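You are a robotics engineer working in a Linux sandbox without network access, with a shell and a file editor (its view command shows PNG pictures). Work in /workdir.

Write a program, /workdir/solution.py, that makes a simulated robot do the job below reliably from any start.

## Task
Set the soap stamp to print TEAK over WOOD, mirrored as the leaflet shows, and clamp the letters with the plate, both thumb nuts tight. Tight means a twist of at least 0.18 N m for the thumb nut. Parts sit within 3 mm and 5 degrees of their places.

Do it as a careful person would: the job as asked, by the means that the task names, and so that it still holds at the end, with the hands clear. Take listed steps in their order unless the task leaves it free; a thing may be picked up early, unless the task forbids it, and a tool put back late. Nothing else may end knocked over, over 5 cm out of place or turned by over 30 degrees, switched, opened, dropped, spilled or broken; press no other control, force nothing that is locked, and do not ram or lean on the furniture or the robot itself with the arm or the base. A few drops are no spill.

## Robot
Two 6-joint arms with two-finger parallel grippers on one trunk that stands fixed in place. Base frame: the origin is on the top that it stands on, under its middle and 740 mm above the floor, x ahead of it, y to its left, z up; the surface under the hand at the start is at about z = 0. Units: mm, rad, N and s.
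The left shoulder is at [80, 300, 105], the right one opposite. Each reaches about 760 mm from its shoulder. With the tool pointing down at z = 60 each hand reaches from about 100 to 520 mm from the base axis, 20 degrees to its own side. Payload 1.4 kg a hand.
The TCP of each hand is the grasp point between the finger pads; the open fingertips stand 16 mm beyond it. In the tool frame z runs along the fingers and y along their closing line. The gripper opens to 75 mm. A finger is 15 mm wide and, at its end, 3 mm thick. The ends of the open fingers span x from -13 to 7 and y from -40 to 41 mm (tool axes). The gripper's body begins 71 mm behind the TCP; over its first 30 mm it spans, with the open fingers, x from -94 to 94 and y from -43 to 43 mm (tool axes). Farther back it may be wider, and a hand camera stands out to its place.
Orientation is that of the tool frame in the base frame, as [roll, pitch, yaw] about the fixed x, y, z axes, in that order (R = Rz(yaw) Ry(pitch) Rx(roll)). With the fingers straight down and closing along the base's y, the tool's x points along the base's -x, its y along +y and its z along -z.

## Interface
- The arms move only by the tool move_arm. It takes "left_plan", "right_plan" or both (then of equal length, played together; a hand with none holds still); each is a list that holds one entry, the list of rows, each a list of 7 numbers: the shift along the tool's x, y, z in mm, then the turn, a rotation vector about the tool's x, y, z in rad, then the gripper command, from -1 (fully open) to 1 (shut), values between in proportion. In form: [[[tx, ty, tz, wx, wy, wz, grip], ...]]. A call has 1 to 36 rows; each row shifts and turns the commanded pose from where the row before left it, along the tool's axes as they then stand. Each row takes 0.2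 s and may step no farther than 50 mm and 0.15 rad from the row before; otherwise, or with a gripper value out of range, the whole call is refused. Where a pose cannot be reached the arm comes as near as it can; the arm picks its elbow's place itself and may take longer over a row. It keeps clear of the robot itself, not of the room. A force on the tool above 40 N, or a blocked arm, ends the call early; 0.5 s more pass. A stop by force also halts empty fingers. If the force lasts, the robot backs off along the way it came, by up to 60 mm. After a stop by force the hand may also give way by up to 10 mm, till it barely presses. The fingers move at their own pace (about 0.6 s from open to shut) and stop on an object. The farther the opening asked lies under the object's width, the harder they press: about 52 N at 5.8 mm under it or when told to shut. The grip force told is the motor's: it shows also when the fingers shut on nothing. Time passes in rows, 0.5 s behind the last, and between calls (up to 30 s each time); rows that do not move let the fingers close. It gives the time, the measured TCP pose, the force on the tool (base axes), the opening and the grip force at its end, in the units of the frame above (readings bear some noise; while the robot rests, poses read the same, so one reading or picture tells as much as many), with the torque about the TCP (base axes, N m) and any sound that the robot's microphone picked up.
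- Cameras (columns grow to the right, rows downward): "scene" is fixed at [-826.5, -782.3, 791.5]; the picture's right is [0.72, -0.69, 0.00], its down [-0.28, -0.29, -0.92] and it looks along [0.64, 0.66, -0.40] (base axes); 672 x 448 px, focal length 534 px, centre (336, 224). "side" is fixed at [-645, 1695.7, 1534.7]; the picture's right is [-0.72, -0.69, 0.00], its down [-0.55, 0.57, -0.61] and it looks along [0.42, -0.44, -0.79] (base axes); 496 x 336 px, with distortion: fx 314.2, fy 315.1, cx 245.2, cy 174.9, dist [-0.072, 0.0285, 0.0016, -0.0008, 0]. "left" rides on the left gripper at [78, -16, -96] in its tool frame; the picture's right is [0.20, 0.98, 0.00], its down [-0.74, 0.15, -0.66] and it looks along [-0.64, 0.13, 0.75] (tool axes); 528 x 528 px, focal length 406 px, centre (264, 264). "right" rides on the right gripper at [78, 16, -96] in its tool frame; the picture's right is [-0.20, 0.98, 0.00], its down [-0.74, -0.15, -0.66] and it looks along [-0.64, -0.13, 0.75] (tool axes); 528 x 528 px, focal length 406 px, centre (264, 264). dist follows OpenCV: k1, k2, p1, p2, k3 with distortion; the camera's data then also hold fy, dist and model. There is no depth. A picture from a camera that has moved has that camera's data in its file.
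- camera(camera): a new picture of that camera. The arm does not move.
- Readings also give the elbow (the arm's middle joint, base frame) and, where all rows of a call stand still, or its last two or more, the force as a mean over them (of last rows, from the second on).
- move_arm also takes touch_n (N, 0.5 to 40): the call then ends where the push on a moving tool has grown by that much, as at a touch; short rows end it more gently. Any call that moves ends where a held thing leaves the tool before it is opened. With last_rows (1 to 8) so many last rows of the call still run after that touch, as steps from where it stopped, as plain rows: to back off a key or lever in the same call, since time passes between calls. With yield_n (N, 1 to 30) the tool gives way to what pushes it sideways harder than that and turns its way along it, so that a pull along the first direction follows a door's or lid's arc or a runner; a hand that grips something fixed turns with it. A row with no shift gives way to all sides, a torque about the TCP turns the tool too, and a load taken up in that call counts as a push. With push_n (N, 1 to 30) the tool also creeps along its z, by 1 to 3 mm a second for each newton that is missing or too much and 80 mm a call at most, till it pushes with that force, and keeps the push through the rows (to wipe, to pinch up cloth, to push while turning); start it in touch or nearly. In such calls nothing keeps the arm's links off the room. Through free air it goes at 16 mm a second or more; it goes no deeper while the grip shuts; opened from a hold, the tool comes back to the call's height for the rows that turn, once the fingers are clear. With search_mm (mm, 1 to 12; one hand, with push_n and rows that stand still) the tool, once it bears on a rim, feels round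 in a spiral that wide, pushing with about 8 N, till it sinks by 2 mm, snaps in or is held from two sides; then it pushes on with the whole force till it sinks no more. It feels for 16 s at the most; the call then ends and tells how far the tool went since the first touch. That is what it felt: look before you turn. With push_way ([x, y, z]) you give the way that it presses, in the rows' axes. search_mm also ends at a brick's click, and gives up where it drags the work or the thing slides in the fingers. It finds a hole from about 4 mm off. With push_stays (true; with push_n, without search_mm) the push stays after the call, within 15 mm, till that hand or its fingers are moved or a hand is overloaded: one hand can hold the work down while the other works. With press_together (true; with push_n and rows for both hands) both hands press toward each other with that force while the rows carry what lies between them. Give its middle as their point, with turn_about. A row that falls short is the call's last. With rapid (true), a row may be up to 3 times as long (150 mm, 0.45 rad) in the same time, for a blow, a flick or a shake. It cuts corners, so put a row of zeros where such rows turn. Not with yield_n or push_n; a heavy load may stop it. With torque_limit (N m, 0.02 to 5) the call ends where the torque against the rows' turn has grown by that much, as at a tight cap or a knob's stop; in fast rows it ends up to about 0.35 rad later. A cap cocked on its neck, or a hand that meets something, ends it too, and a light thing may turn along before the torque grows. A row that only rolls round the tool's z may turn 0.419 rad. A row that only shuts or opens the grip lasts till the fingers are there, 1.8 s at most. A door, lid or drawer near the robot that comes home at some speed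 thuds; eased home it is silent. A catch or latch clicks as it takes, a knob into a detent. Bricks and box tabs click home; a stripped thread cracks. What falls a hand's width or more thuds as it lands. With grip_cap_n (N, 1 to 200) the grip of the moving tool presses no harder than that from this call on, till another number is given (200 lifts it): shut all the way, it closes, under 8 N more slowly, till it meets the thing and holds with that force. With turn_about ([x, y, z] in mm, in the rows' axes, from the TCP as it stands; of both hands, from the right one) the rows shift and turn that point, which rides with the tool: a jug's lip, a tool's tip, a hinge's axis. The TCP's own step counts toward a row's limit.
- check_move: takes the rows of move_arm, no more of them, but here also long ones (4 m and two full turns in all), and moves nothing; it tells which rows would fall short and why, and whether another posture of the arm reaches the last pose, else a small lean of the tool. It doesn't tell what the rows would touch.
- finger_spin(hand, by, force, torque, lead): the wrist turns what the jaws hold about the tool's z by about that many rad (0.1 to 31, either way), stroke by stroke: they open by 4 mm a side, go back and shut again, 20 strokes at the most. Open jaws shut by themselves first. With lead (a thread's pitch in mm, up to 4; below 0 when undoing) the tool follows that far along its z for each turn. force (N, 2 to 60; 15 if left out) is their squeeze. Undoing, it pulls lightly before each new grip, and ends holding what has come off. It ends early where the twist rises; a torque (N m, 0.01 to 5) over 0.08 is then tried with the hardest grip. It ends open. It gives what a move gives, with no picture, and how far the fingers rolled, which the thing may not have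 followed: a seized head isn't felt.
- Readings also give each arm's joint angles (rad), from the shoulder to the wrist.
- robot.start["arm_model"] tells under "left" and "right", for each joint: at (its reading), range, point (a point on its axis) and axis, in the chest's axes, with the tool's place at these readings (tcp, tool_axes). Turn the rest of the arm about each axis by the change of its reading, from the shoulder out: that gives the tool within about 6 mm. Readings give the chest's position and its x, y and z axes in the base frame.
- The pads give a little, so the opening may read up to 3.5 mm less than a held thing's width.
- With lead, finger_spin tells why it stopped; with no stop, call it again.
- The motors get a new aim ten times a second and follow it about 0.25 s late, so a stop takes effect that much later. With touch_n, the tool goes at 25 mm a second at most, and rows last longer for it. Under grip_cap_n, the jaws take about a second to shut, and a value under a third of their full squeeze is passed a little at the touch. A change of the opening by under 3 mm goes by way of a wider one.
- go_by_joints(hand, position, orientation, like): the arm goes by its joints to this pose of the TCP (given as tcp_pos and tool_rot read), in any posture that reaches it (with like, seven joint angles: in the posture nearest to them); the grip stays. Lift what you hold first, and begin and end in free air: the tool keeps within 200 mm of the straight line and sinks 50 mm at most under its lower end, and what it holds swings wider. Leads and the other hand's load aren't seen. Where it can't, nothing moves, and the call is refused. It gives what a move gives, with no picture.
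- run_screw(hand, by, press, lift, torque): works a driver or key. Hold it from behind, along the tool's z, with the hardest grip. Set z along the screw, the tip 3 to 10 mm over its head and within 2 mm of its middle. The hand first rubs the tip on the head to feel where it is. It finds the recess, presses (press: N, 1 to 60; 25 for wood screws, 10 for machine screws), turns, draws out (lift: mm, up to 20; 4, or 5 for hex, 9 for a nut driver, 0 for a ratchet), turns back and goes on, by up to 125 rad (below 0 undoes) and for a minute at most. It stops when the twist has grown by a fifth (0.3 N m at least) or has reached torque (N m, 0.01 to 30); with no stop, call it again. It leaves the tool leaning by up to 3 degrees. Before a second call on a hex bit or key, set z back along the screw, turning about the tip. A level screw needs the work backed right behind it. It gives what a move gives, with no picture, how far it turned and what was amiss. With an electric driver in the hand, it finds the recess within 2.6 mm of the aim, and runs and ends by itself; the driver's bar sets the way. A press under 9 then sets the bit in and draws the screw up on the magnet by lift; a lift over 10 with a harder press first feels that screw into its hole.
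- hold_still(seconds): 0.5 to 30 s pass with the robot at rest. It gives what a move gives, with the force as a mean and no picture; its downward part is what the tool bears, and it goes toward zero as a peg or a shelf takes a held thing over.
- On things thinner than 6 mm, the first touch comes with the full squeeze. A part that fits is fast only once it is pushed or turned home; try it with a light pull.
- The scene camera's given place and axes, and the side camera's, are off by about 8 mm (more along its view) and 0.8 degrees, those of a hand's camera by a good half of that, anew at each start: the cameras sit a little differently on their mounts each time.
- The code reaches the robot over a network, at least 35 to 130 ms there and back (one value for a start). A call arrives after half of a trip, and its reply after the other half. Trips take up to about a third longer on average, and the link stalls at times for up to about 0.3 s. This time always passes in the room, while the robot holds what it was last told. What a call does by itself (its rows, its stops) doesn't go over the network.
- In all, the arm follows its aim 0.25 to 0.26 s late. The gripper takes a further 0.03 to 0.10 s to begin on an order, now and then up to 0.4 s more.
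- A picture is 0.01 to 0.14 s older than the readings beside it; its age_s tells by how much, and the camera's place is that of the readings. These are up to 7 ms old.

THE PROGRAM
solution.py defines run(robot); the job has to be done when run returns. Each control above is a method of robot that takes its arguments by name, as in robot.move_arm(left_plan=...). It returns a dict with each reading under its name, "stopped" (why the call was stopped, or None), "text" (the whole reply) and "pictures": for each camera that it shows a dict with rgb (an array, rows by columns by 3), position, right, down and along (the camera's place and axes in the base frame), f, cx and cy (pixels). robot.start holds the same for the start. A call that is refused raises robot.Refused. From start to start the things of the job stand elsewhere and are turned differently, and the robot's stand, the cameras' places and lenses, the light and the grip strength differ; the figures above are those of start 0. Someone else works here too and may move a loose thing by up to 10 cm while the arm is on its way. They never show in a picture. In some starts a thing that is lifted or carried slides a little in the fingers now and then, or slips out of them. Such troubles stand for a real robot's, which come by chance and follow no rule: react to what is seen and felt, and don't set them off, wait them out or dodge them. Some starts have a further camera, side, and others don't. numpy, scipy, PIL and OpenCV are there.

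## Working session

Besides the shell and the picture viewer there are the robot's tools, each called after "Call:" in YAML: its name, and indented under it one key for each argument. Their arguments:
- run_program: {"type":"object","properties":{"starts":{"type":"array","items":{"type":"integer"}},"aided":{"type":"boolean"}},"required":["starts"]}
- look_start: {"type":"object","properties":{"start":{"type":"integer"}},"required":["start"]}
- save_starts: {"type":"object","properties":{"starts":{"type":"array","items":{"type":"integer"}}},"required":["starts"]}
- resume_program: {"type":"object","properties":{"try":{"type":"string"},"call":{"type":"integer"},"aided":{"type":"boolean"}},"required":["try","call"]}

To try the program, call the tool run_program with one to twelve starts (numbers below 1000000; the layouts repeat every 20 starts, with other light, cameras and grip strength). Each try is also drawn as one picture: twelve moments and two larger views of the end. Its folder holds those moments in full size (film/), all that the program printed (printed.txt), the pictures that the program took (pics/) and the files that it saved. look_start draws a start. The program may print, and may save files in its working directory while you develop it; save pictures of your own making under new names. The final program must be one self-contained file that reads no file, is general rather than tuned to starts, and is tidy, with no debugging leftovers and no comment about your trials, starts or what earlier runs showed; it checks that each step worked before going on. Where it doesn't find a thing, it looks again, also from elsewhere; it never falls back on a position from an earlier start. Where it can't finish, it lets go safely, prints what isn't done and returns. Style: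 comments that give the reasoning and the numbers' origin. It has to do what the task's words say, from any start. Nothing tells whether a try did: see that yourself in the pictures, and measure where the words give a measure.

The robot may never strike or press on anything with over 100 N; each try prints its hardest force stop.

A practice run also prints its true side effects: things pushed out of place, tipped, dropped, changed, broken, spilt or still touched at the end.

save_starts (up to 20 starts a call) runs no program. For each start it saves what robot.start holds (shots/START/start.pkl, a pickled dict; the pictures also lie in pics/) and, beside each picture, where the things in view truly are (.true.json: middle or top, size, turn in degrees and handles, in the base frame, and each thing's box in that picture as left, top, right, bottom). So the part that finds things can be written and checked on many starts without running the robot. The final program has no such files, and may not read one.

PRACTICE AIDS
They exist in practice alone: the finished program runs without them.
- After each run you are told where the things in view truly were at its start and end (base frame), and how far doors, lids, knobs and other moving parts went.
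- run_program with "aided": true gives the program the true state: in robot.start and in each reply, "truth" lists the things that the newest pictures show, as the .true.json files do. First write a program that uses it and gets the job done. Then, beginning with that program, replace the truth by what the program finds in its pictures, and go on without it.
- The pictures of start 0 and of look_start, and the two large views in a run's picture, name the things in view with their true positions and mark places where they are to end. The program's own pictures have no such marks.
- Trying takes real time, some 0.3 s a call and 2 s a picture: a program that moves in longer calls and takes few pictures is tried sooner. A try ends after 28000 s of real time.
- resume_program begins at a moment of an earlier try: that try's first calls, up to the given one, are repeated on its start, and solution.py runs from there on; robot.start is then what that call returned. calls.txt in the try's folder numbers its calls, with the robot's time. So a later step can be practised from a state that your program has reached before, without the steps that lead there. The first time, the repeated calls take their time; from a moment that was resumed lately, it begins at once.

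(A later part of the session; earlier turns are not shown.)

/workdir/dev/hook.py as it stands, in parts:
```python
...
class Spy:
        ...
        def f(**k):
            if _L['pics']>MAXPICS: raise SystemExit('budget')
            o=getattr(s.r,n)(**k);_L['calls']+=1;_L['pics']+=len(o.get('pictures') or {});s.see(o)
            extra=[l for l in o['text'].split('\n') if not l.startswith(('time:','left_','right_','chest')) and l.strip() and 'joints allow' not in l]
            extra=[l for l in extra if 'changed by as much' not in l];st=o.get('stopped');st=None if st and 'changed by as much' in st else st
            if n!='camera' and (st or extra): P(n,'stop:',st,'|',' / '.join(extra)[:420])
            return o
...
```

Call:
run_program:
  starts: [200,201,202,203,204,205,206,207,208,209,210,211]
  aided: false

```text
start 200: the program ran to its end; ended at 1120 s after 498 calls; force stops 0; side effects: none; picture: runs/026_start200/film.png
truly, at the start (base frame, mm): letter t block middle [346.0, -278.0, 26.0], turned 33.0 degrees; letter e block middle [165.0, 0.0, 9.0], turned -94.0 degrees; letter a block middle [421.0, -383.0, 26.0], turned -78.0 degrees; letter k block middle [336.0, -57.0, 26.0], turned -48.0 degrees; letter w block middle [264.0, 120.0, 26.0], turned 81.0 degrees; letter o block middle [235.0, -161.0, 26.0], turned 84.0 degrees; letter o block middle [452.0, 311.0, 26.0], turned 144.0 degrees; letter d block middle [307.0, -222.0, 26.0], turned 122.0 degrees; keeper plate middle [282.0, -30.0, 22.0], turned -90.0 degrees; thumb nut middle [345.0, 149.0, 17.0], turned -12.0 degrees; thumb nut middle [291.0, -264.0, 17.0], turned -5.0 degrees; letter n block middle [452.0, -305.0, 26.0], turned -90.0 degrees;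 letter i block middle [387.0, 245.0, 26.0], turned 90.0 degrees; letter l block middle [452.0, 190.0, 26.0], turned -90.0 degrees; type holder middle [397.0, -30.0, 24.0], turned -90.0 degrees; stamp board middle [367.0, -30.0, 10.0], turned -90.0 degrees
truly, at the end (base frame, mm): letter t block middle [414.0, -58.0, 34.0], turned -92.0 degrees; letter e block middle [414.0, -40.0, 34.0], turned -91.0 degrees; letter a block middle [414.0, -22.0, 34.0], turned -91.0 degrees; letter k block middle [415.0, -4.0, 34.0], turned -91.0 degrees; letter w block middle [380.0, -58.0, 34.0], turned -91.0 degrees; letter o block middle [380.0, -39.0, 34.0], turned 90.0 degrees; letter o block middle [381.0, -22.0, 34.0], turned 89.0 degrees; letter d block middle [381.0, -4.0, 34.0], turned -91.0 degrees; keeper plate middle [397.0, -32.0, 27.0], turned -91.0 degrees; thumb nut middle [398.0, 43.0, 38.0], turned -64.0 degrees; thumb nut middle [396.0, -105.0, 38.0], turned -152.0 degrees; letter i block middle [387.0, 245.0, 26.0], turned 90.0 degrees; letter n block middle [452.0, -305.0, 26.0], turned -90.0 degrees; letter l block middle [452.0, 190.0, 26.0], turned -90.0 degrees; slat middle [147.0, -815.0, 9.0], turned -92.0 degrees; stamp board middle [367.0, -30.0, 10.0], turned -90.0 degrees

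start 201: the program ran to its end; ended at 1491 s after 705 calls; force stops 0; side effects: none; picture: runs/026_start201/film.png
truly, at the start (base frame, mm): letter t block middle [356.0, -193.0, 26.0], turned 103.0 degrees; letter e block middle [295.0, 322.0, 26.0], turned -4.0 degrees; letter a block middle [263.0, -164.0, 26.0], turned -3.0 degrees; letter k block middle [465.0, 237.0, 26.0], turned 164.0 degrees; letter w block middle [258.0, 265.0, 26.0], turned -19.0 degrees; letter o block middle [611.0, -193.0, 17.0], turned 101.0 degrees; letter o block middle [247.0, 190.0, 26.0], turned -82.0 degrees; letter d block middle [511.0, -143.0, 26.0], turned 102.0 degrees; keeper plate middle [282.0, 70.0, 22.0], turned -90.0 degrees; thumb nut middle [344.0, 302.0, 17.0], turned -29.0 degrees; thumb nut middle [426.0, -294.0, 17.0], turned 138.0 degrees; letter i block middle [387.0, 345.0, 26.0], turned 90.0 degrees; letter l block middle [452.0, 290.0, 26.0], turned -90.0 degrees; letter n block middle [452.0, -205.0, 26.0], turned -90.0 degrees; type holder middle [397.0, 70.0, 24.0], turned -90.0 degrees; stamp board middle [367.0, 70.0, 10.0], turned -90.0 degrees
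truly, at the end (base frame, mm): letter t block middle [414.0, 42.0, 34.0], turned -91.0 degrees; letter e block middle [414.0, 60.0, 34.0], turned -91.0 degrees; letter a block middle [414.0, 78.0, 34.0], turned -91.0 degrees; letter k block middle [414.0, 96.0, 34.0], turned -91.0 degrees; letter w block middle [380.0, 43.0, 34.0], turned -91.0 degrees; letter o block middle [380.0, 78.0, 34.0], turned 89.0 degrees; letter o block middle [380.0, 61.0, 34.0], turned -91.0 degrees; letter d block middle [381.0, 96.0, 34.0], turned -91.0 degrees; keeper plate middle [398.0, 69.0, 27.0], turned -91.0 degrees; thumb nut middle [398.0, 144.0, 38.0], turned 141.0 degrees; thumb nut middle [396.0, -4.0, 38.0], turned -63.0 degrees; letter i block middle [387.0, 345.0, 26.0], turned 90.0 degrees; letter l block middle [452.0, 290.0, 26.0], turned -90.0 degrees; slat middle [147.0, -715.0, 9.0], turned -92.0 degrees; letter n block middle [452.0, -205.0, 26.0], turned -90.0 degrees; stamp board middle [367.0, 70.0, 10.0], turned -90.0 degrees

start 202: the program ran to its end; ended at 1276 s after 602 calls; force stops 0; side effects: none; picture: runs/026_start202/film.png
truly, at the start (base frame, mm): letter t block middle [461.0, -146.0, 26.0], turned 44.0 degrees; letter e block middle [558.0, 252.0, 8.0], turned -179.0 degrees; letter a block middle [410.0, -375.0, 26.0], turned -125.0 degrees; letter k block middle [498.0, 174.0, 26.0], turned 134.0 degrees; letter w block middle [494.0, 114.0, 26.0], turned 174.0 degrees; letter o block middle [280.0, -339.0, 26.0], turned 86.0 degrees; letter o block middle [202.0, -52.0, 17.0], turned -130.0 degrees; letter d block middle [185.0, -133.0, 17.0], turned 130.0 degrees; keeper plate middle [282.0, -80.0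, 22.0], turned -90.0 degrees; thumb nut middle [457.0, 292.0, 17.0], turned 3.0 degrees; thumb nut middle [322.0, -388.0, 17.0], turned 45.0 degrees; letter n block middle [452.0, -355.0, 26.0], turned -90.0 degrees; letter i block middle [387.0, 195.0, 26.0], turned 90.0 degrees; letter l block middle [452.0, 140.0, 26.0], turned -90.0 degrees; type holder middle [397.0, -80.0, 24.0], turned -90.0 degrees; stamp board middle [367.0, -80.0, 10.0], turned -90.0 degrees
truly, at the end (base frame, mm): letter t block middle [413.0, -108.0, 34.0], turned -90.0 degrees; letter e block middle [414.0, -90.0, 34.0], turned -90.0 degrees; letter a block middle [414.0, -72.0, 34.0], turned -91.0 degrees; letter k block middle [414.0, -54.0, 34.0], turned -90.0 degrees; letter w block middle [380.0, -108.0, 34.0], turned -91.0 degrees; keeper plate middle [397.0, -80.0, 27.0], turned -90.0 degrees; thumb nut middle [396.0, -155.0, 38.0], turned -124.0 degrees; thumb nut middle [397.0, -7.0, 38.0], turned -2.0 degrees; letter n block middle [452.0, -355.0, 26.0], turned -90.0 degrees; stamp board middle [367.0, -80.0, 10.0], turned -90.0 degrees; type holder middle [397.0, -81.0, 24.0], turned -90.0 degrees

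start 203: the program ran to its end; ended at 1540 s after 835 calls; force stops 0; side effects: none; picture: runs/026_start203/film.png
truly, at the start (base frame, mm): letter t block middle [347.0, -255.0, 26.0], turned 160.0 degrees; letter e block middle [205.0, 91.0, 17.0], turned -33.0 degrees; letter a block middle [502.0, 5.0, 26.0], turned -171.0 degrees; letter k block middle [343.0, 227.0, 26.0], turned -103.0 degrees; letter w block middle [462.0, 327.0, 26.0], turned -147.0 degrees; letter o block middle [181.0, 47.0, 9.0], turned -100.0 degrees; letter d block middle [291.0, -313.0, 26.0], turned -126.0 degrees; keeper plate middle [282.0, -30.0, 22.0], turned -90.0 degrees; thumb nut middle [205.0, -155.0, 10.0], turned 39.0 degrees; thumb nut middle [149.0, -99.0, 8.0], turned -89.0 degrees; letter n block middle [452.0, -305.0, 26.0], turned -90.0 degrees; letter i block middle [387.0, 245.0, 26.0], turned 90.0 degrees; letter l block middle [452.0, 190.0, 26.0], turned -90.0 degrees; type holder middle [397.0, -30.0, 24.0], turned -90.0 degrees; stamp board middle [367.0, -30.0, 10.0], turned -90.0 degrees; leaflet middle [632.0, -30.0, 133.0], turned -90.0 degrees
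truly, at the end (base frame, mm): letter t block middle [414.0, -57.0, 34.0], turned -91.0 degrees; letter e block middle [415.0, -40.0, 34.0], turned -90.0 degrees; letter a block middle [414.0, -21.0, 34.0], turned -91.0 degrees; letter k block middle [415.0, -3.0, 34.0], turned -90.0 degrees; letter w block middle [381.0, -57.0, 34.0], turned -91.0 degrees; letter o block middle [381.0, -39.0, 34.0], turned -91.0 degrees; letter o block middle [381.0, -21.0, 34.0], turned 89.0 degrees; letter d block middle [381.0, -3.0, 34.0], turned -91.0 degrees; keeper plate middle [397.0, -29.0, 28.0], turned -91.0 degrees; thumb nut middle [398.0, 44.0, 38.0], turned -14.0 degrees; thumb nut middle [397.0, -104.0, 40.0], turned -133.0 degrees; letter i block middle [387.0, 245.0, 26.0], turned 90.0 degrees; letter n block middle [452.0, -305.0, 26.0], turned -90.0 degrees; letter l block middle [452.0, 190.0, 26.0], turned -90.0 degrees; short divider middle [212.0, -330.0, -270.0], turned -90.0 degrees; short divider middle [257.0, -330.0, -270.0], turned -90.0 degrees
Not done: thumb nut. The first of these failed, as a thumb nut does not turn.

start 204: the program ran to its end; ended at 1342 s after 695 calls; force stops 0; side effects: none; picture: runs/026_start204/film.png
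truly, at the start (base frame, mm): letter t block middle [289.0, -167.0, 26.0], turned 76.0 degrees; letter e block middle [225.0, 29.0, 26.0], turned -62.0 degrees; letter a block middle [363.0, -283.0, 26.0], turned -49.0 degrees; letter k block middle [347.0, 290.0, 26.0], turned -56.0 degrees; letter w block middle [477.0, 425.0, 26.0], turned -52.0 degrees; letter o block middle [459.0, 29.0, 26.0], turned -93.0 degrees; letter o block middle [493.0, -13.0, 26.0], turned 37.0 degrees; letter d block middle [413.0, -227.0, 26.0], turned -170.0 degrees; keeper plate middle [282.0, 70.0, 22.0], turned -90.0 degrees; thumb nut middle [294.0, 287.0, 17.0], turned 36.0 degrees; thumb nut middle [470.0, 162.0, 17.0], turned -9.0 degrees; letter i block middle [387.0, 345.0, 26.0], turned 90.0 degrees; letter l block middle [452.0, 290.0, 26.0], turned -90.0 degrees; letter n block middle [452.0, -205.0, 26.0], turned -90.0 degrees; type holder middle [397.0, 70.0, 24.0], turned -90.0 degrees; stamp board middle [367.0, 70.0, 10.0], turned -90.0 degrees
truly, at the end (base frame, mm): letter t block middle [414.0, 42.0, 34.0], turned -91.0 degrees; letter e block middle [414.0, 60.0, 34.0], turned -90.0 degrees; letter a block middle [415.0, 78.0, 34.0], turned -90.0 degrees; letter k block middle [415.0, 96.0, 34.0], turned -90.0 degrees; letter w block middle [380.0, 42.0, 34.0], turned -90.0 degrees; letter o block middle [381.0, 60.0, 34.0], turned -91.0 degrees; letter o block middle [381.0, 78.0, 34.0], turned 90.0 degrees; letter d block middle [381.0, 96.0, 34.0], turned -90.0 degrees; keeper plate middle [398.0, 68.0, 27.0], turned -91.0 degrees; thumb nut middle [397.0, -5.0, 38.0], turned -4.0 degrees; thumb nut middle [398.0, 143.0, 38.0], turned 179.0 degrees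; letter i block middle [387.0, 345.0, 26.0], turned 90.0 degrees; letter l block middle [452.0, 290.0, 26.0], turned -90.0 degrees; slat middle [147.0, -715.0, 9.0], turned -92.0 degrees; letter n block middle [452.0, -205.0, 26.0], turned -90.0 degrees; stamp board middle [367.0, 70.0, 10.0], turned -90.0 degrees

start 205: the program ran to its end; ended at 1050 s after 496 calls; force stops 0; side effects: none; picture: runs/026_start205/film.png
truly, at the start (base frame, mm): letter t block middle [252.0, -217.0, 26.0], turned 147.0 degrees; letter e block middle [199.0, 218.0, 26.0], turned -5.0 degrees; letter a block middle [460.0, -260.0, 26.0], turned 25.0 degrees; letter k block middle [448.0, 45.0, 26.0], turned -60.0 degrees; letter w block middle [311.0, 286.0, 26.0], turned 45.0 degrees; letter o block middle [369.0, -251.0, 26.0], turned 122.0 degrees; letter o block middle [175.0, 51.0, 26.0], turned -61.0 degrees; letter d block middle [319.0, -356.0, 26.0], turned 161.0 degrees; keeper plate middle [232.0, -30.0, 22.0], turned -90.0 degrees; thumb nut middle [172.0, -96.0, 17.0], turned 96.0 degrees; thumb nut middle [422.0, -21.0, 17.0], turned 123.0 degrees; letter n block middle [402.0, -305.0, 26.0], turned -90.0 degrees; letter i block middle [337.0, 245.0, 26.0], turned 90.0 degrees; letter l block middle [402.0, 190.0, 26.0], turned -90.0 degrees; type holder middle [347.0, -30.0, 24.0], turned -90.0 degrees; stamp board middle [317.0, -30.0, 10.0], turned -90.0 degrees
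truly, at the end (base frame, mm): letter t block middle [364.0, -58.0, 34.0], turned -91.0 degrees; letter e block middle [364.0, -40.0, 34.0], turned -91.0 degrees; letter a block middle [364.0, -22.0, 34.0], turned -90.0 degrees; letter k block middle [364.0, -4.0, 34.0], turned -91.0 degrees; letter w block middle [330.0, -57.0, 34.0], turned -91.0 degrees; letter o block middle [330.0, -39.0, 34.0], turned 89.0 degrees; letter o block middle [330.0, -21.0, 34.0], turned -91.0 degrees; letter d block middle [330.0, -3.0, 34.0], turned -91.0 degrees; keeper plate middle [347.0, -30.0, 27.0], turned -91.0 degrees; thumb nut middle [346.0, -104.0, 38.0], turned 117.0 degrees; thumb nut middle [348.0, 44.0, 38.0], turned 89.0 degrees; letter i block middle [337.0, 245.0, 26.0], turned 90.0 degrees; letter n block middle [402.0, -305.0, 26.0], turned -90.0 degrees; letter l block middle [402.0, 190.0, 26.0], turned -90.0 degrees; stamp board middle [317.0, -30.0, 10.0], turned -90.0 degrees; type holder middle [347.0, -30.0, 24.0], turned -91.0 degrees

start 206: the program ran to its end; ended at 1145 s after 507 calls; force stops 0; side effects: none; picture: runs/026_start206/film.png
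truly, at the start (base frame, mm): letter t block middle [474.0, -37.0, 26.0], turned -168.0 degrees; letter e block middle [248.0, 202.0, 26.0], turned 8.0 degrees; letter a block middle [460.0, 133.0, 26.0], turned 12.0 degrees; letter k block middle [226.0, 141.0, 26.0], turned 20.0 degrees; letter w block middle [156.0, -80.0, 17.0], turned 175.0 degrees; letter o block middle [495.0, -301.0, 26.0], turned 160.0 degrees; letter o block middle [273.0, 93.0, 26.0], turned 49.0 degrees; letter d block middle [477.0, -133.0, 26.0], turned 126.0 degrees; keeper plate middle [282.0, -30.0, 22.0], turned -90.0 degrees; thumb nut middle [504.0, 319.0, 17.0], turned 63.0 degrees; thumb nut middle [285.0, -178.0, 17.0], turned -41.0 degrees; letter n block middle [452.0, -305.0, 26.0], turned -90.0 degrees; letter i block middle [387.0, 245.0, 26.0], turned 90.0 degrees; letter l block middle [452.0, 190.0, 26.0], turned -90.0 degrees; type holder middle [397.0, -30.0, 24.0], turned -90.0 degrees; stamp board middle [367.0, -30.0, 10.0], turned -90.0 degrees
truly, at the end (base frame, mm): letter t block middle [414.0, -57.0, 34.0], turned -92.0 degrees; letter e block middle [414.0, -40.0, 34.0], turned -91.0 degrees; letter a block middle [414.0, -21.0, 34.0], turned -91.0 degrees; letter k block middle [415.0, -4.0, 34.0], turned -91.0 degrees; letter w block middle [380.0, -57.0, 34.0], turned -91.0 degrees; letter o block middle [380.0, -21.0, 34.0], turned -91.0 degrees; letter o block middle [380.0, -39.0, 34.0], turned 89.0 degrees; letter d block middle [381.0, -3.0, 34.0], turned -92.0 degrees; keeper plate middle [397.0, -29.0, 27.0], turned -91.0 degrees; thumb nut middle [398.0, 44.0, 38.0], turned -2.0 degrees; thumb nut middle [396.0, -104.0, 38.0], turned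 87.0 degrees; letter i block middle [387.0, 245.0, 26.0], turned 90.0 degrees; letter l block middle [452.0, 190.0, 26.0], turned -90.0 degrees; short divider middle [212.0, -330.0, -270.0], turned -90.0 degrees; stamp board middle [367.0, -30.0, 10.0], turned -90.0 degrees; short divider middle [257.0, -330.0, -270.0], turned -90.0 degrees

start 207: the program ran to its end; ended at 1025 s after 456 calls; force stops 0; side effects: none; picture: runs/026_start207/film.png
truly, at the start (base frame, mm): letter t block middle [373.0, -207.0, 26.0], turned 142.0 degrees; letter e block middle [439.0, 183.0, 26.0], turned 99.0 degrees; letter a block middle [414.0, -137.0, 26.0], turned -109.0 degrees; letter k block middle [448.0, -10.0, 26.0], turned -155.0 degrees; letter w block middle [294.0, 282.0, 26.0], turned 153.0 degrees; letter o block middle [273.0, -261.0, 26.0], turned -71.0 degrees; letter o block middle [286.0, 134.0, 26.0], turned -162.0 degrees; letter d block middle [363.0, -348.0, 26.0], turned 5.0 degrees; keeper plate middle [232.0, 20.0, 22.0], turned -90.0 degrees; thumb nut middle [216.0, 237.0, 17.0], turned -59.0 degrees; thumb nut middle [312.0, -341.0, 17.0], turned 53.0 degrees; letter n block middle [402.0, -255.0, 26.0], turned -90.0 degrees; letter l block middle [402.0, 240.0, 26.0], turned -90.0 degrees; letter i block middle [337.0, 295.0, 26.0], turned 90.0 degrees; type holder middle [347.0, 20.0, 24.0], turned -90.0 degrees; stamp board middle [317.0, 20.0, 10.0], turned -90.0 degrees
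truly, at the end (base frame, mm): letter t block middle [364.0, -6.0, 34.0], turned -90.0 degrees; letter e block middle [364.0, 12.0, 34.0], turned -90.0 degrees; letter a block middle [363.0, 30.0, 34.0], turned -90.0 degrees; letter k block middle [363.0, 48.0, 34.0], turned -90.0 degrees; letter w block middle [330.0, -6.0, 34.0], turned -90.0 degrees; letter o block middle [330.0, 30.0, 34.0], turned -90.0 degrees; letter o block middle [330.0, 12.0, 34.0], turned 90.0 degrees; letter d block middle [329.0, 48.0, 34.0], turned -90.0 degrees; keeper plate middle [347.0, 20.0, 27.0], turned -90.0 degrees; thumb nut middle [346.0, 95.0, 38.0], turned 118.0 degrees; thumb nut middle [346.0, -53.0, 38.0], turned 27.0 degrees; letter i block middle [337.0, 295.0, 26.0], turned 90.0 degrees; letter n block middle [402.0, -255.0, 26.0], turned -90.0 degrees; letter l block middle [402.0, 240.0, 26.0], turned -90.0 degrees; stamp board middle [317.0, 20.0, 10.0], turned -90.0 degrees; type holder middle [346.0, 21.0, 24.0], turned -90.0 degrees

start 208: the program ran to its end; ended at 1122 s after 510 calls; force stops 0; side effects: none; picture: runs/026_start208/film.png
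truly, at the start (base frame, mm): letter t block middle [171.0, -108.0, 17.0], turned 163.0 degrees; letter e block middle [485.0, 149.0, 26.0], turned -131.0 degrees; letter a block middle [338.0, -277.0, 26.0], turned 50.0 degrees; letter k block middle [459.0, -34.0, 26.0], turned -125.0 degrees; letter o block middle [338.0, -345.0, 26.0], turned 124.0 degrees; letter o block middle [265.0, 100.0, 26.0], turned 167.0 degrees; letter d block middle [356.0, -195.0, 26.0], turned 81.0 degrees; keeper plate middle [282.0, -30.0, 22.0], turned -90.0 degrees; thumb nut middle [435.0, 284.0, 17.0], turned 142.0 degrees; thumb nut middle [206.0, -169.0, 11.0], turned 112.0 degrees; letter n block middle [452.0, -305.0, 26.0], turned -90.0 degrees; letter i block middle [387.0, 245.0, 26.0], turned 90.0 degrees; letter l block middle [452.0, 190.0, 26.0], turned -90.0 degrees; type holder middle [397.0, -30.0, 24.0], turned -90.0 degrees; stamp board middle [367.0, -30.0, 10.0], turned -90.0 degrees; leaflet middle [632.0, -30.0, 133.0], turned -90.0 degrees
truly, at the end (base frame, mm): letter t block middle [414.0, -57.0, 34.0], turned -91.0 degrees; letter e block middle [414.0, -39.0, 34.0], turned -90.0 degrees; letter a block middle [414.0, -21.0, 34.0], turned -91.0 degrees; letter k block middle [414.0, -3.0, 34.0], turned -91.0 degrees; letter w block middle [380.0, -56.0, 34.0], turned -90.0 degrees; letter o block middle [380.0, -38.0, 34.0], turned -92.0 degrees; letter o block middle [380.0, -20.0, 34.0], turned -91.0 degrees; letter d block middle [380.0, -2.0, 34.0], turned -90.0 degrees; keeper plate middle [397.0, -30.0, 27.0], turned -90.0 degrees; thumb nut middle [398.0, 44.0, 38.0], turned -94.0 degrees; thumb nut middle [396.0, -104.0, 38.0], turned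 -33.0 degrees; letter i block middle [387.0, 245.0, 26.0], turned 90.0 degrees; letter n block middle [452.0, -305.0, 26.0], turned -90.0 degrees; letter l block middle [452.0, 190.0, 26.0], turned -90.0 degrees; slat middle [147.0, -815.0, 9.0], turned -92.0 degrees; stamp board middle [367.0, -30.0, 10.0], turned -90.0 degrees

start 209: the program ran to its end; ended at 1132 s after 509 calls; force stops 0; side effects: none; picture: runs/026_start209/film.png
truly, at the start (base frame, mm): letter e block middle [101.0, -53.0, 17.0], turned 120.0 degrees; letter a block middle [173.0, -121.0, 26.0], turned 17.0 degrees; letter k block middle [174.0, 148.0, 26.0], turned 103.0 degrees; letter w block middle [298.0, 203.0, 26.0], turned -178.0 degrees; letter o block middle [244.0, -248.0, 26.0], turned -110.0 degrees; letter o block middle [532.0, 221.0, 17.0], turned 154.0 degrees; letter d block middle [418.0, -45.0, 26.0], turned 57.0 degrees; keeper plate middle [232.0, -30.0, 22.0], turned -90.0 degrees; thumb nut middle [407.0, 112.0, 17.0], turned -115.0 degrees; thumb nut middle [256.0, -329.0, 17.0], turned 63.0 degrees; letter n block middle [402.0, -305.0, 26.0], turned -90.0 degrees; letter i block middle [337.0, 245.0, 26.0], turned 90.0 degrees; letter l block middle [402.0, 190.0, 26.0], turned -90.0 degrees; type holder middle [347.0, -30.0, 24.0], turned -90.0 degrees; stamp board middle [317.0, -30.0, 10.0], turned -90.0 degrees; leaflet middle [582.0, -30.0, 133.0], turned -90.0 degrees
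truly, at the end (base frame, mm): letter t block middle [363.0, -56.0, 34.0], turned -91.0 degrees; letter e block middle [364.0, -38.0, 34.0], turned -91.0 degrees; letter a block middle [364.0, -21.0, 34.0], turned -91.0 degrees; letter k block middle [364.0, -3.0, 34.0], turned -91.0 degrees; letter w block middle [329.0, -56.0, 34.0], turned -91.0 degrees; letter o block middle [330.0, -38.0, 34.0], turned -91.0 degrees; letter o block middle [330.0, -20.0, 34.0], turned -91.0 degrees; letter d block middle [330.0, -2.0, 34.0], turned -91.0 degrees; keeper plate middle [347.0, -29.0, 27.0], turned -91.0 degrees; thumb nut middle [348.0, 44.0, 38.0], turned 91.0 degrees; thumb nut middle [346.0, -104.0, 38.0], turned -93.0 degrees; letter i block middle [337.0, 245.0, 26.0], turned 90.0 degrees; letter n block middle [402.0, -305.0, 26.0], turned -90.0 degrees; letter l block middle [402.0, 190.0, 26.0], turned -90.0 degrees; stamp board middle [317.0, -30.0, 10.0], turned -90.0 degrees; type holder middle [347.0, -30.0, 24.0], turned -91.0 degrees

start 210: the program ran to its end; ended at 1419 s after 711 calls; force stops 0; side effects: none; picture: runs/026_start210/film.png
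truly, at the start (base frame, mm): letter t block middle [364.0, -248.0, 26.0], turned 38.0 degrees; letter e block middle [249.0, -175.0, 17.0], turned 15.0 degrees; letter a block middle [450.0, -266.0, 26.0], turned -59.0 degrees; letter k block middle [190.0, 63.0, 26.0], turned -107.0 degrees; letter w block middle [202.0, 124.0, 26.0], turned -106.0 degrees; letter o block middle [555.0, -310.0, 26.0], turned -96.0 degrees; letter o block middle [405.0, 219.0, 17.0], turned -89.0 degrees; letter d block middle [476.0, 13.0, 26.0], turned 80.0 degrees; keeper plate middle [362.0, -175.0, 22.0], turned -45.0 degrees; thumb nut middle [222.0, -55.0, 17.0], turned 159.0 degrees; thumb nut middle [405.0, -308.0, 17.0], turned -33.0 degrees; stamp board middle [422.0, -115.0, 10.0], turned -45.0 degrees; letter l block middle [327.0, 100.0, 26.0], turned -45.0 degrees; type holder middle [443.0, -94.0, 24.0], turned -45.0 degrees; letter i block middle [242.0, 93.0, 26.0], turned 135.0 degrees; letter n block middle [677.0, -250.0, 26.0], turned -45.0 degrees
truly, at the end (base frame, mm): letter t block middle [475.0, -102.0, 34.0], turned -46.0 degrees; letter e block middle [462.0, -89.0, 34.0], turned -45.0 degrees; letter a block middle [450.0, -76.0, 34.0], turned -46.0 degrees; letter k block middle [438.0, -63.0, 34.0], turned -46.0 degrees; letter w block middle [451.0, -126.0, 34.0], turned -45.0 degrees; letter o block middle [426.0, -100.0, 34.0], turned 134.0 degrees; letter o block middle [438.0, -113.0, 34.0], turned 134.0 degrees; letter d block middle [413.0, -87.0, 34.0], turned -46.0 degrees; keeper plate middle [444.0, -94.0, 27.0], turned 135.0 degrees; thumb nut middle [392.0, -41.0, 38.0], turned -19.0 degrees; thumb nut middle [496.0, -147.0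, 38.0], turned 15.0 degrees; letter i block middle [242.0, 93.0, 26.0], turned 135.0 degrees; letter l block middle [327.0, 101.0, 26.0], turned -45.0 degrees; stamp board middle [422.0, -115.0, 10.0], turned -45.0 degrees; type holder middle [444.0, -94.0, 24.0], turned -46.0 degrees
truly, parts that move: door lever turns from 0 (shut) to 40 (open) degrees: -0 at the start, -0 to -0 on the way, -0 at the end

start 211: the program ran to its end; ended at 1176 s after 576 calls; force stops 0; side effects: none; picture: runs/026_start211/film.png
truly, at the start (base frame, mm): letter t block middle [395.0, -146.0, 26.0], turned 157.0 degrees; letter e block middle [310.0, -50.0, 26.0], turned 63.0 degrees; letter a block middle [369.0, -298.0, 26.0], turned 135.0 degrees; letter k block middle [506.0, 0.0, 26.0], turned -94.0 degrees; letter w block middle [322.0, 314.0, 26.0], turned -139.0 degrees; letter o block middle [436.0, -152.0, 26.0], turned 135.0 degrees; letter o block middle [633.0, 323.0, 17.0], turned -61.0 degrees; letter d block middle [307.0, -145.0, 26.0], turned -99.0 degrees; keeper plate middle [282.0, 70.0, 22.0], turned -90.0 degrees; thumb nut middle [457.0, 361.0, 17.0], turned -161.0 degrees; thumb nut middle [319.0, 198.0, 17.0], turned 160.0 degrees; letter i block middle [387.0, 345.0, 26.0], turned 90.0 degrees; letter l block middle [452.0, 290.0, 26.0], turned -90.0 degrees; letter n block middle [452.0, -205.0, 26.0], turned -90.0 degrees; type holder middle [397.0, 70.0, 24.0], turned -90.0 degrees; stamp board middle [367.0, 70.0, 10.0], turned -90.0 degrees
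truly, at the end (base frame, mm): letter t block middle [414.0, 42.0, 34.0], turned -91.0 degrees; letter e block middle [414.0, 61.0, 34.0], turned -91.0 degrees; letter a block middle [415.0, 78.0, 34.0], turned -91.0 degrees; letter k block middle [414.0, 97.0, 34.0], turned -90.0 degrees; letter w block middle [380.0, 42.0, 34.0], turned -91.0 degrees; letter o block middle [380.0, 61.0, 34.0], turned -92.0 degrees; letter o block middle [381.0, 78.0, 34.0], turned -91.0 degrees; letter d block middle [381.0, 97.0, 34.0], turned -91.0 degrees; keeper plate middle [397.0, 69.0, 27.0], turned -91.0 degrees; thumb nut middle [397.0, -4.0, 38.0], turned -151.0 degrees; thumb nut middle [398.0, 144.0, 38.0], turned -35.0 degrees; letter i block middle [387.0, 345.0, 26.0], turned 90.0 degrees; letter l block middle [452.0, 290.0, 26.0], turned -90.0 degrees; slat middle [147.0, -715.0, 9.0], turned -92.0 degrees; letter n block middle [452.0, -205.0, 26.0], turned -90.0 degrees; stamp board middle [367.0, 70.0, 10.0], turned -90.0 degrees
```

```bash
cd /workdir; ls runs/026_start203 runs/026_start203/film | head -40; cat runs/026_start203/printed.txt; wc -l runs/026_start203/calls.txt; ls runs/026_start203/pics | tail -8; tail -n 290 runs/026_start203/calls.txt | cut -c1-220 | head -70
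```

```text
runs/026_start203:
calls.txt
film
film.png
pics
printed.txt
solution.py

runs/026_start203/film:
00_0s.png
01_35s.png
02_118s.png
03_172s.png
04_240s.png
05_376s.png
06_529s.png
07_805s.png
08_942s.png
09_1101s.png
10_1365s.png
11_1540s.png
Not done: thumb nut. The first of these failed, as a thumb nut does not turn.
835 runs/026_start203/calls.txt
727_right.json
727_right.png
729_right.json
729_right.png
733_right.json
733_right.png
735_right.json
735_right.png
546 1015.0 s move_arm
547 1017.6 s move_arm
548 1019.0 s move_arm
549 1021.6 s move_arm
550 1022.7 s move_arm
551 1025.3 s move_arm
552 1026.4 s move_arm
553 1029.1 s move_arm
554 1030.1 s move_arm
555 1032.8 s move_arm
556 1033.9 s move_arm
557 1036.5 s move_arm
558 1037.6 s move_arm
559 1040.2 s move_arm
560 1041.6 s move_arm
561 1044.2 s move_arm
562 1045.3 s move_arm
563 1047.9 s move_arm
564 1049.0 s move_arm
565 1051.7 s move_arm
566 1052.7 s move_arm
567 1055.4 s move_arm
568 1056.5 s move_arm
569 1059.1 s move_arm
570 1060.1 s move_arm
571 1062.8 s move_arm
572 1063.9 s move_arm
573 1066.5 s move_arm
574 1067.5 s move_arm
575 1070.2 s move_arm
576 1071.3 s move_arm
577 1073.9 s move_arm
578 1075.0 s move_arm
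579 1077.6 s move_arm
580 1078.7 s move_arm
581 1081.4 s move_arm
582 1082.4 s move_arm
583 1085.1 s move_arm
584 1086.2 s move_arm
585 1088.8 s move_arm
586 1089.9 s move_arm
587 1092.5 s move_arm
588 1093.6 s move_arm
589 1096.3 s move_arm
590 1097.3 s move_arm
591 1100.0 s move_arm
592 1101.0 s move_arm
593 1103.7 s move_arm
594 1104.7 s move_arm
595 1107.4 s move_arm
596 1108.8 s move_arm
597 1111.4 s move_arm
598 1112.5 s move_arm
599 1115.1 s move_arm
600 1116.5 s move_arm
601 1119.2 s move_arm
602 1120.2 s move_arm
603 1122.9 s move_arm
604 1124.0 s move_arm
605 1126.7 s move_arm
606 1127.7 s move_arm
607 1130.4 s move_arm
608 1131.4 s move_arm
609 1134.1 s move_arm
610 1135.1 s move_arm
611 1137.8 s move_arm
612 1138.9 s move_arm
613 1141.6 s move_arm
614 1142.7 s move_arm
615 1145.3 s move_arm
```

View /workdir/runs/026_start203/film.png

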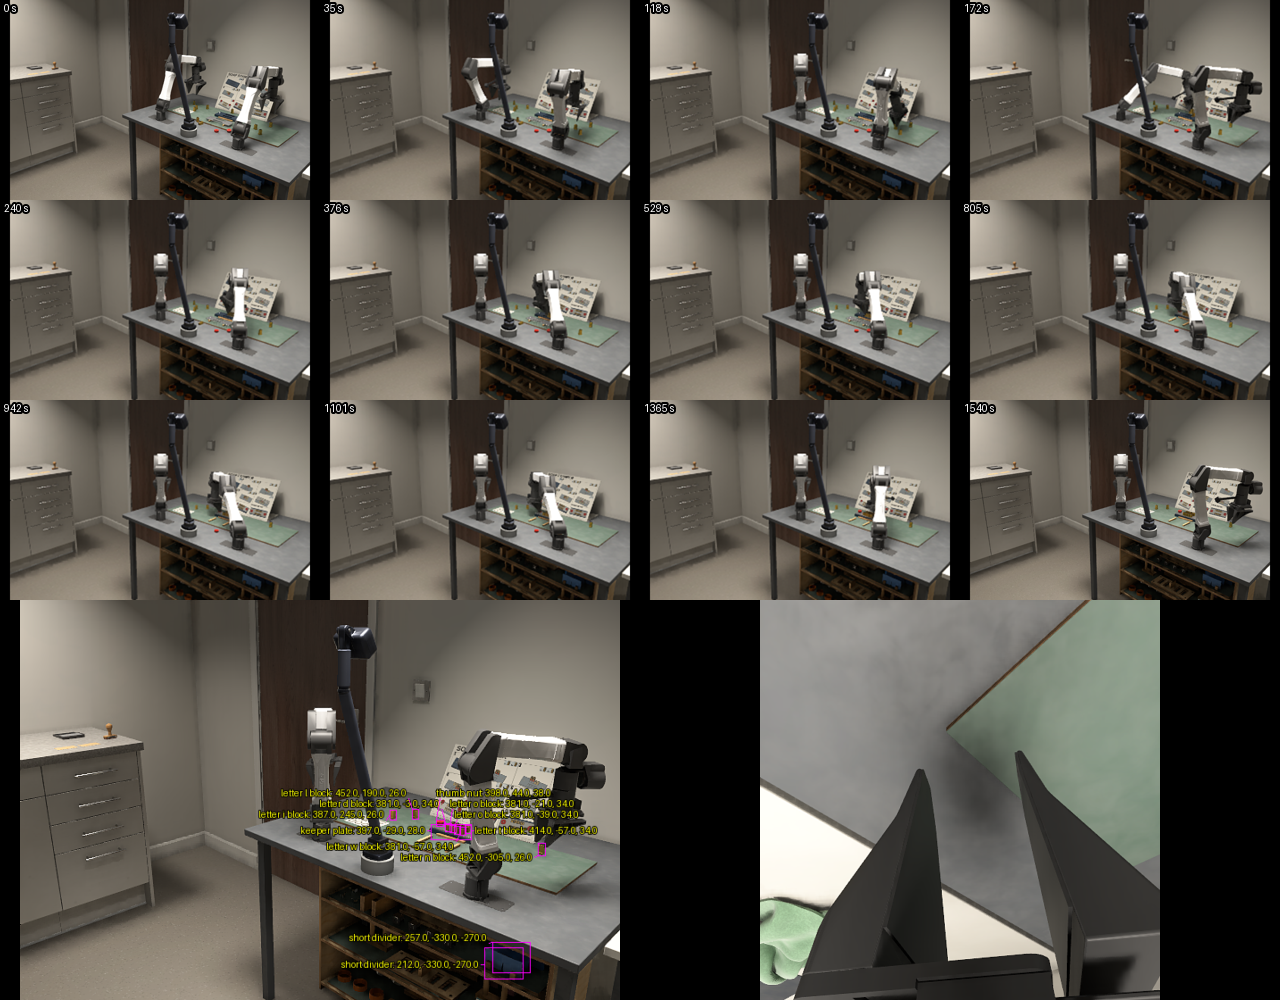

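```bash
cd /workdir; awk 'NR>=715{printf "%s:%s:%s ", $1,$2,substr($4,1,3)} END{print ""}' runs/026_start203/calls.txt; python3 - <<'EOF'
import cv2,numpy as np,glob
fs=sorted(glob.glob('runs/026_start203/pics/*.png'))[-6:]
ims=[cv2.putText(cv2.imread(f),f.split('/')[-1],(5,20),0,.6,(0,255,255),2) for f in fs]
cv2.imwrite('pics/m.png',np.vstack([np.hstack(ims[:3]),np.hstack(ims[3:])]))
print(fs)
EOF
cat dev/hook.py | head -120
```

```text
715:1400.1:mov 716:1401.3:mov 717:1402.4:mov 718:1403.5:mov 719:1404.7:mov 720:1405.8:mov 721:1406.9:mov 722:1408.0:mov 723:1409.1:mov 724:1410.3:mov 725:1411.4:mov 726:1412.5:mov 727:1413.7:mov 728:1414.8:mov 729:1415.9:mov 730:1417.0:mov 731:1418.2:mov 732:1419.3:mov 733:1420.4:mov 734:1421.5:mov 735:1422.7:mov 736:1423.8:mov 737:1424.9:mov 738:1426.1:mov 739:1427.2:mov 740:1428.3:mov 741:1429.5:mov 742:1430.6:mov 743:1431.7:mov 744:1432.9:mov 745:1434.0:mov 746:1435.2:mov 747:1436.4:mov 748:1437.5:mov 749:1438.7:mov 750:1439.8:mov 751:1441.0:mov 752:1442.1:mov 753:1443.3:mov 754:1444.4:mov 755:1445.5:mov 756:1446.6:mov 757:1447.8:mov 758:1448.9:mov 759:1450.0:mov 760:1451.1:mov 761:1452.3:mov 762:1453.4:mov 763:1454.5:mov 764:1455.6:mov 765:1456.8:mov 766:1457.9:mov 767:1459.1:mov 768:1460.3:mov 769:1461.5:mov 770:1462.6:mov 771:1463.7:mov 772:1464.8:mov 773:1466.0:mov 774:1467.1:mov 775:1468.2:mov 776:1469.3:mov 777:1470.5:mov 778:1471.6:mov 779:1472.7:mov 780:1473.8:mov 781:1475.0:mov 782:1476.1:mov 783:1477.2:mov 784:1478.3:mov 785:1479.5:mov 786:1480.6:mov 787:1481.7:mov 788:1482.8:mov 789:1484.0:mov 790:1485.1:mov 791:1486.2:mov 792:1487.3:mov 793:1488.5:mov 794:1489.6:mov 795:1490.7:mov 796:1491.8:mov 797:1492.9:mov 798:1494.1:mov 799:1495.2:mov 800:1496.3:mov 801:1497.4:mov 802:1498.6:mov 803:1499.7:mov 804:1500.8:mov 805:1501.9:mov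 806:1503.0:mov 807:1504.1:mov 808:1505.2:mov 809:1506.4:mov 810:1507.5:mov 811:1508.7:mov 812:1509.8:mov 813:1510.9:mov 814:1512.0:mov 815:1513.2:mov 816:1514.3:mov 817:1515.4:mov 818:1516.6:mov 819:1517.7:mov 820:1518.8:mov 821:1519.9:mov 822:1521.1:mov 823:1522.2:mov 824:1523.4:mov 825:1524.5:mov 826:1525.7:mov 827:1526.8:mov 828:1527.9:mov 829:1529.0:mov 830:1530.1:mov 831:1531.2:mov 832:1533.1:mov 833:1534.4:mov 834:1535.9:mov 835:1540.0:mov 
['runs/026_start203/pics/402_right.png', 'runs/026_start203/pics/404_right.png', 'runs/026_start203/pics/727_right.png', 'runs/026_start203/pics/729_right.png', 'runs/026_start203/pics/733_right.png', 'runs/026_start203/pics/735_right.png']
# ---- development hook (never in the final program) ----
import pickle,time,sys,traceback,os
np.set_printoptions(precision=2,suppress=True,linewidth=200)
_L=dict(calls=0,pics=0,t=0,truth={},n=0,t0=time.time());_out=None;MAXPICS=330
def P(*a):
    print('[c%d p%d t%.0f]'%(_L['calls'],_L['pics'],_L['t']),*[round(x,2) if isinstance(x,float) else x for x in a],file=_out,flush=True)
class Spy:
    def __init__(s,r): s.r=r;s.start=r.start;s.Refused=r.Refused;s.see(r.start)
    def see(s,o):
        _L['t']=o.get('time',_L['t'])
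        _L['now']=o.get('truth') or []
        if o.get('truth'):
            names={t['name'] for t in o['truth']}
            for t in o['truth']:
                k=[k for k,v in _L['truth'].items() if v['name']==t['name'] and (t['name'] not in('thumb nut','letter o block') or norm(np.subtract(v['centre'],t['centre']))<20)]
                _L['truth'][k[0] if k else len(_L['truth'])]=t
    def __getattr__(s,n):
        def f(**k):
            if _L['pics']>MAXPICS: raise SystemExit('budget')
            o=getattr(s.r,n)(**k);_L['calls']+=1;_L['pics']+=len(o.get('pictures') or {});s.see(o)
            extra=[l for l in o['text'].split('\n') if not l.startswith(('time:','left_','right_','chest')) and l.strip() and 'joints allow' not in l]
            extra=[l for l in extra if 'changed by as much' not in l];st=o.get('stopped');st=None if st and 'changed by as much' in st else st
            if n!='camera' and (st or extra): P(n,'stop:',st,'|',' / '.join(extra)[:420])
            return o
        return f
def _gauge():
    h=[t for t in _L['truth'].values() if t['name']=='type holder']
    if not h or 'bench' not in _L: return np.eye(4)
    return lying_flat(*h[0]['centre'][:2],HOLDER_TOP,h[0]['yaw']*DEG)@inverse(_L['bench'].holder)
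def _near(thing):
    key='block' if thing.shape is BLOCK else 'nut' if thing.shape is NUT else 'plate'
    c=[t for t in _L['truth'].values() if key in t['name']]
    if not c: return ''
    m=apply(_gauge(),thing.middle)
    t=min(c,key=lambda t:norm(m-t['centre']));return f"| true {t['name'][6:9]} d={np.round(m-t['centre'],1)} yaw {t['yaw']} tilt {t['tilt']}"
_SH={'brass':BLOCK,'red':NUT,'steel':PLATE}
def _save(j,tag):
    def th(t): return {**t.__dict__,'shape':t.shape.colour}
    S=dict(arms=[{**{k:v for k,v in a.__dict__.items() if k not in('robot','bench')},'open_shot':a.open_shot.__dict__,'held':a.held and th(a.held)} for a in j.arms],
           bench={**j.bench.__dict__,'things':[th(t) for t in j.bench.things]},truth=_L['truth'])
    pickle.dump(S,open(f'state_{tag}.pkl','wb'));P('STATE',tag,'at call',_L['calls'])
def _load(robot,path):
    S=pickle.load(open(path,'rb'));j=Job(robot)
    def th(d):
        t=Thing(_SH[d['shape']],d['frame']);t.__dict__.update({**d,'shape':t.shape});return t
    j.bench.__dict__.update({**S['bench'],'things':[th(d) for d in S['bench']['things']]});j.bench.set_holder(j.bench.holder)
    for a,d in zip(j.arms,S['arms']):
        s=Shot.__new__(Shot);s.__dict__.update(d['open_shot']);a.__dict__.update({**d,'open_shot':s,'held':d['held'] and th(d['held'])})
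    _L['bench']=j.bench;_L['truth']=S['truth'];return j
def _th(t): return f"{t.shape.colour} {t.letter} {t.lead:.2f} w{t.worth*1e3:.1f} {t.middle.round()} yaw {yaw_of(t.frame)/DEG:.0f} tilt {np.arccos(np.clip(t.frame[2,2],-1,1))/DEG:.0f} {_near(t)}"
def _draw(tag,shot,shape,frame,text):
    k=2;im=cv2.resize(np.clip(shot.rgb[:,:,::-1],0,255).astype('u1'),None,fx=k,fy=k,interpolation=cv2.INTER_CUBIC)
    m=match_edges(shot,shape,frame,shot.blank()==0,2,True)
    if m is not None:
        u=shot.project(frame,m[0]);res=((m[1]-u)*m[2]).sum(1)
        for p,e in zip(u,res): cv2.circle(im,tuple(np.round(((p+.5)*k-.5)*16).astype(int)),18,(0,255,0) if abs(e)<.9 else (0,0,255),-1,cv2.LINE_AA,4)
    im=im[::-1,::-1].copy();cv2.putText(im,f"p{_L['pics']} {tag} {text}",(4,30),0,1,(0,255,255),2)
    _L['n']+=1;cv2.imwrite(f"o{_L['pics']:03d}_{tag}.jpg",im,[cv2.IMWRITE_JPEG_QUALITY,80])
def dbg(what,*a):
    if what=='note': P(*a)
    elif what=='fit':
        tag,shot,shape,fit=a[:4];d=difference(a[4],fit.frame) if len(a)>4 else np.zeros(6)
        P('  fit',tag,'%.2f'%fit.share,fit.matched,d[:3],d[3:]/DEG);_draw(tag,shot,shape,fit.frame,'%.2f'%fit.share)
    elif what=='calib':
        j,m=a
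        if len(j.holder_views)%10==0: P('calib rms %.2f'%np.sqrt((m**2).mean()),j.bench.holder[:2,3],yaw_of(j.bench.holder)/DEG,*[np.r_[x.errors[:6]/DEG,x.errors[12:15],x.errors[15:]/DEG].round(1) for x in j.arms]);_L['bench']=j.bench
    elif what=='state': _save(*a)
    elif what=='survey':
        for t in a[0].bench.things: P(' ',_th(t))
    elif what=='plan':
        t,p=a;P('PLAN',_th(t))
        if p: T=t.frame@p[1]@p.approach.skew;P('    ',p[0].side,'direct' if p.direct else 'relay',p.approach.opening,p.approach.room,(turn_vector(p.approach.skew)/DEG).round(),'grip',p[1][:3,3].round(1),'z',p[1][:3,2].round(2),'joints',(p[0].joints_for(T)/DEG).round(),'cpu %.0f'%time.process_time())
    elif what=='take': P('  take',a[0].letter,'%.2f w%.1f'%(a[0].lead,a[0].worth*1e3),a[1][:3],a[1][3:]/DEG,_near(a[0]))
    elif what=='lag':
        arm,lag,r=a;_LAG.append((_L['calls'],arm.side,arm.aim.copy(),lag,bool(r['stopped']),arm.held is not None,arm.force.copy()))
        if norm(lag[:3])>6: P('  LAG',arm.side,arm.aim[:3,:3]@lag[:3],lag[3:]/DEG,arm.force)
    elif what=='grip': P('  grip w',a[0].width,'miss',a[1][:3],a[1][3:]/DEG,'f',a[0].force)
    elif what=='stuck':
        arm,holder=a;shot=arm.shoot();_draw('stuck',shot,HOLDER,shot.seen_from_here(holder),'')
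    elif what=='down': P('  down at',a[1][:3,3].round(),'dz',a[0].tool[2,3]-a[1][2,3],'f',a[0].force)
_run=run;_LAG=[];_META=[]
_shoot=Arm.shoot
def _sh(s):
    o=_shoot(s);_META.append(dict(call=_L['calls'],pic=_L['pics'],side=s.side,opening=o.opening,camera=o.camera,hand=s.hand,white=s.white,holder=s.bench.holder,grip=s.grip if s.held else None,held=s.held and s.held.shape.colour,
        things=[(t.shape.colour,t.frame,t.letter,t.in_place) for t in s.bench.things],truth=list(_L['truth'].values()),now=_L['now']));return o
Arm.shoot=_sh
def run(robot):
    global _out
    _out=open('log.txt','w')
    try: _run(Spy(robot))
    except BaseException: P(traceback.format_exc());print(traceback.format_exc().strip().split(chr(10))[-1][:150])
    pickle.dump((_LAG,_META),open('meta.pkl','wb'))
    P('END real %.0f cpu %.0f'%(time.time()-_L['t0'],time.process_time()))
```

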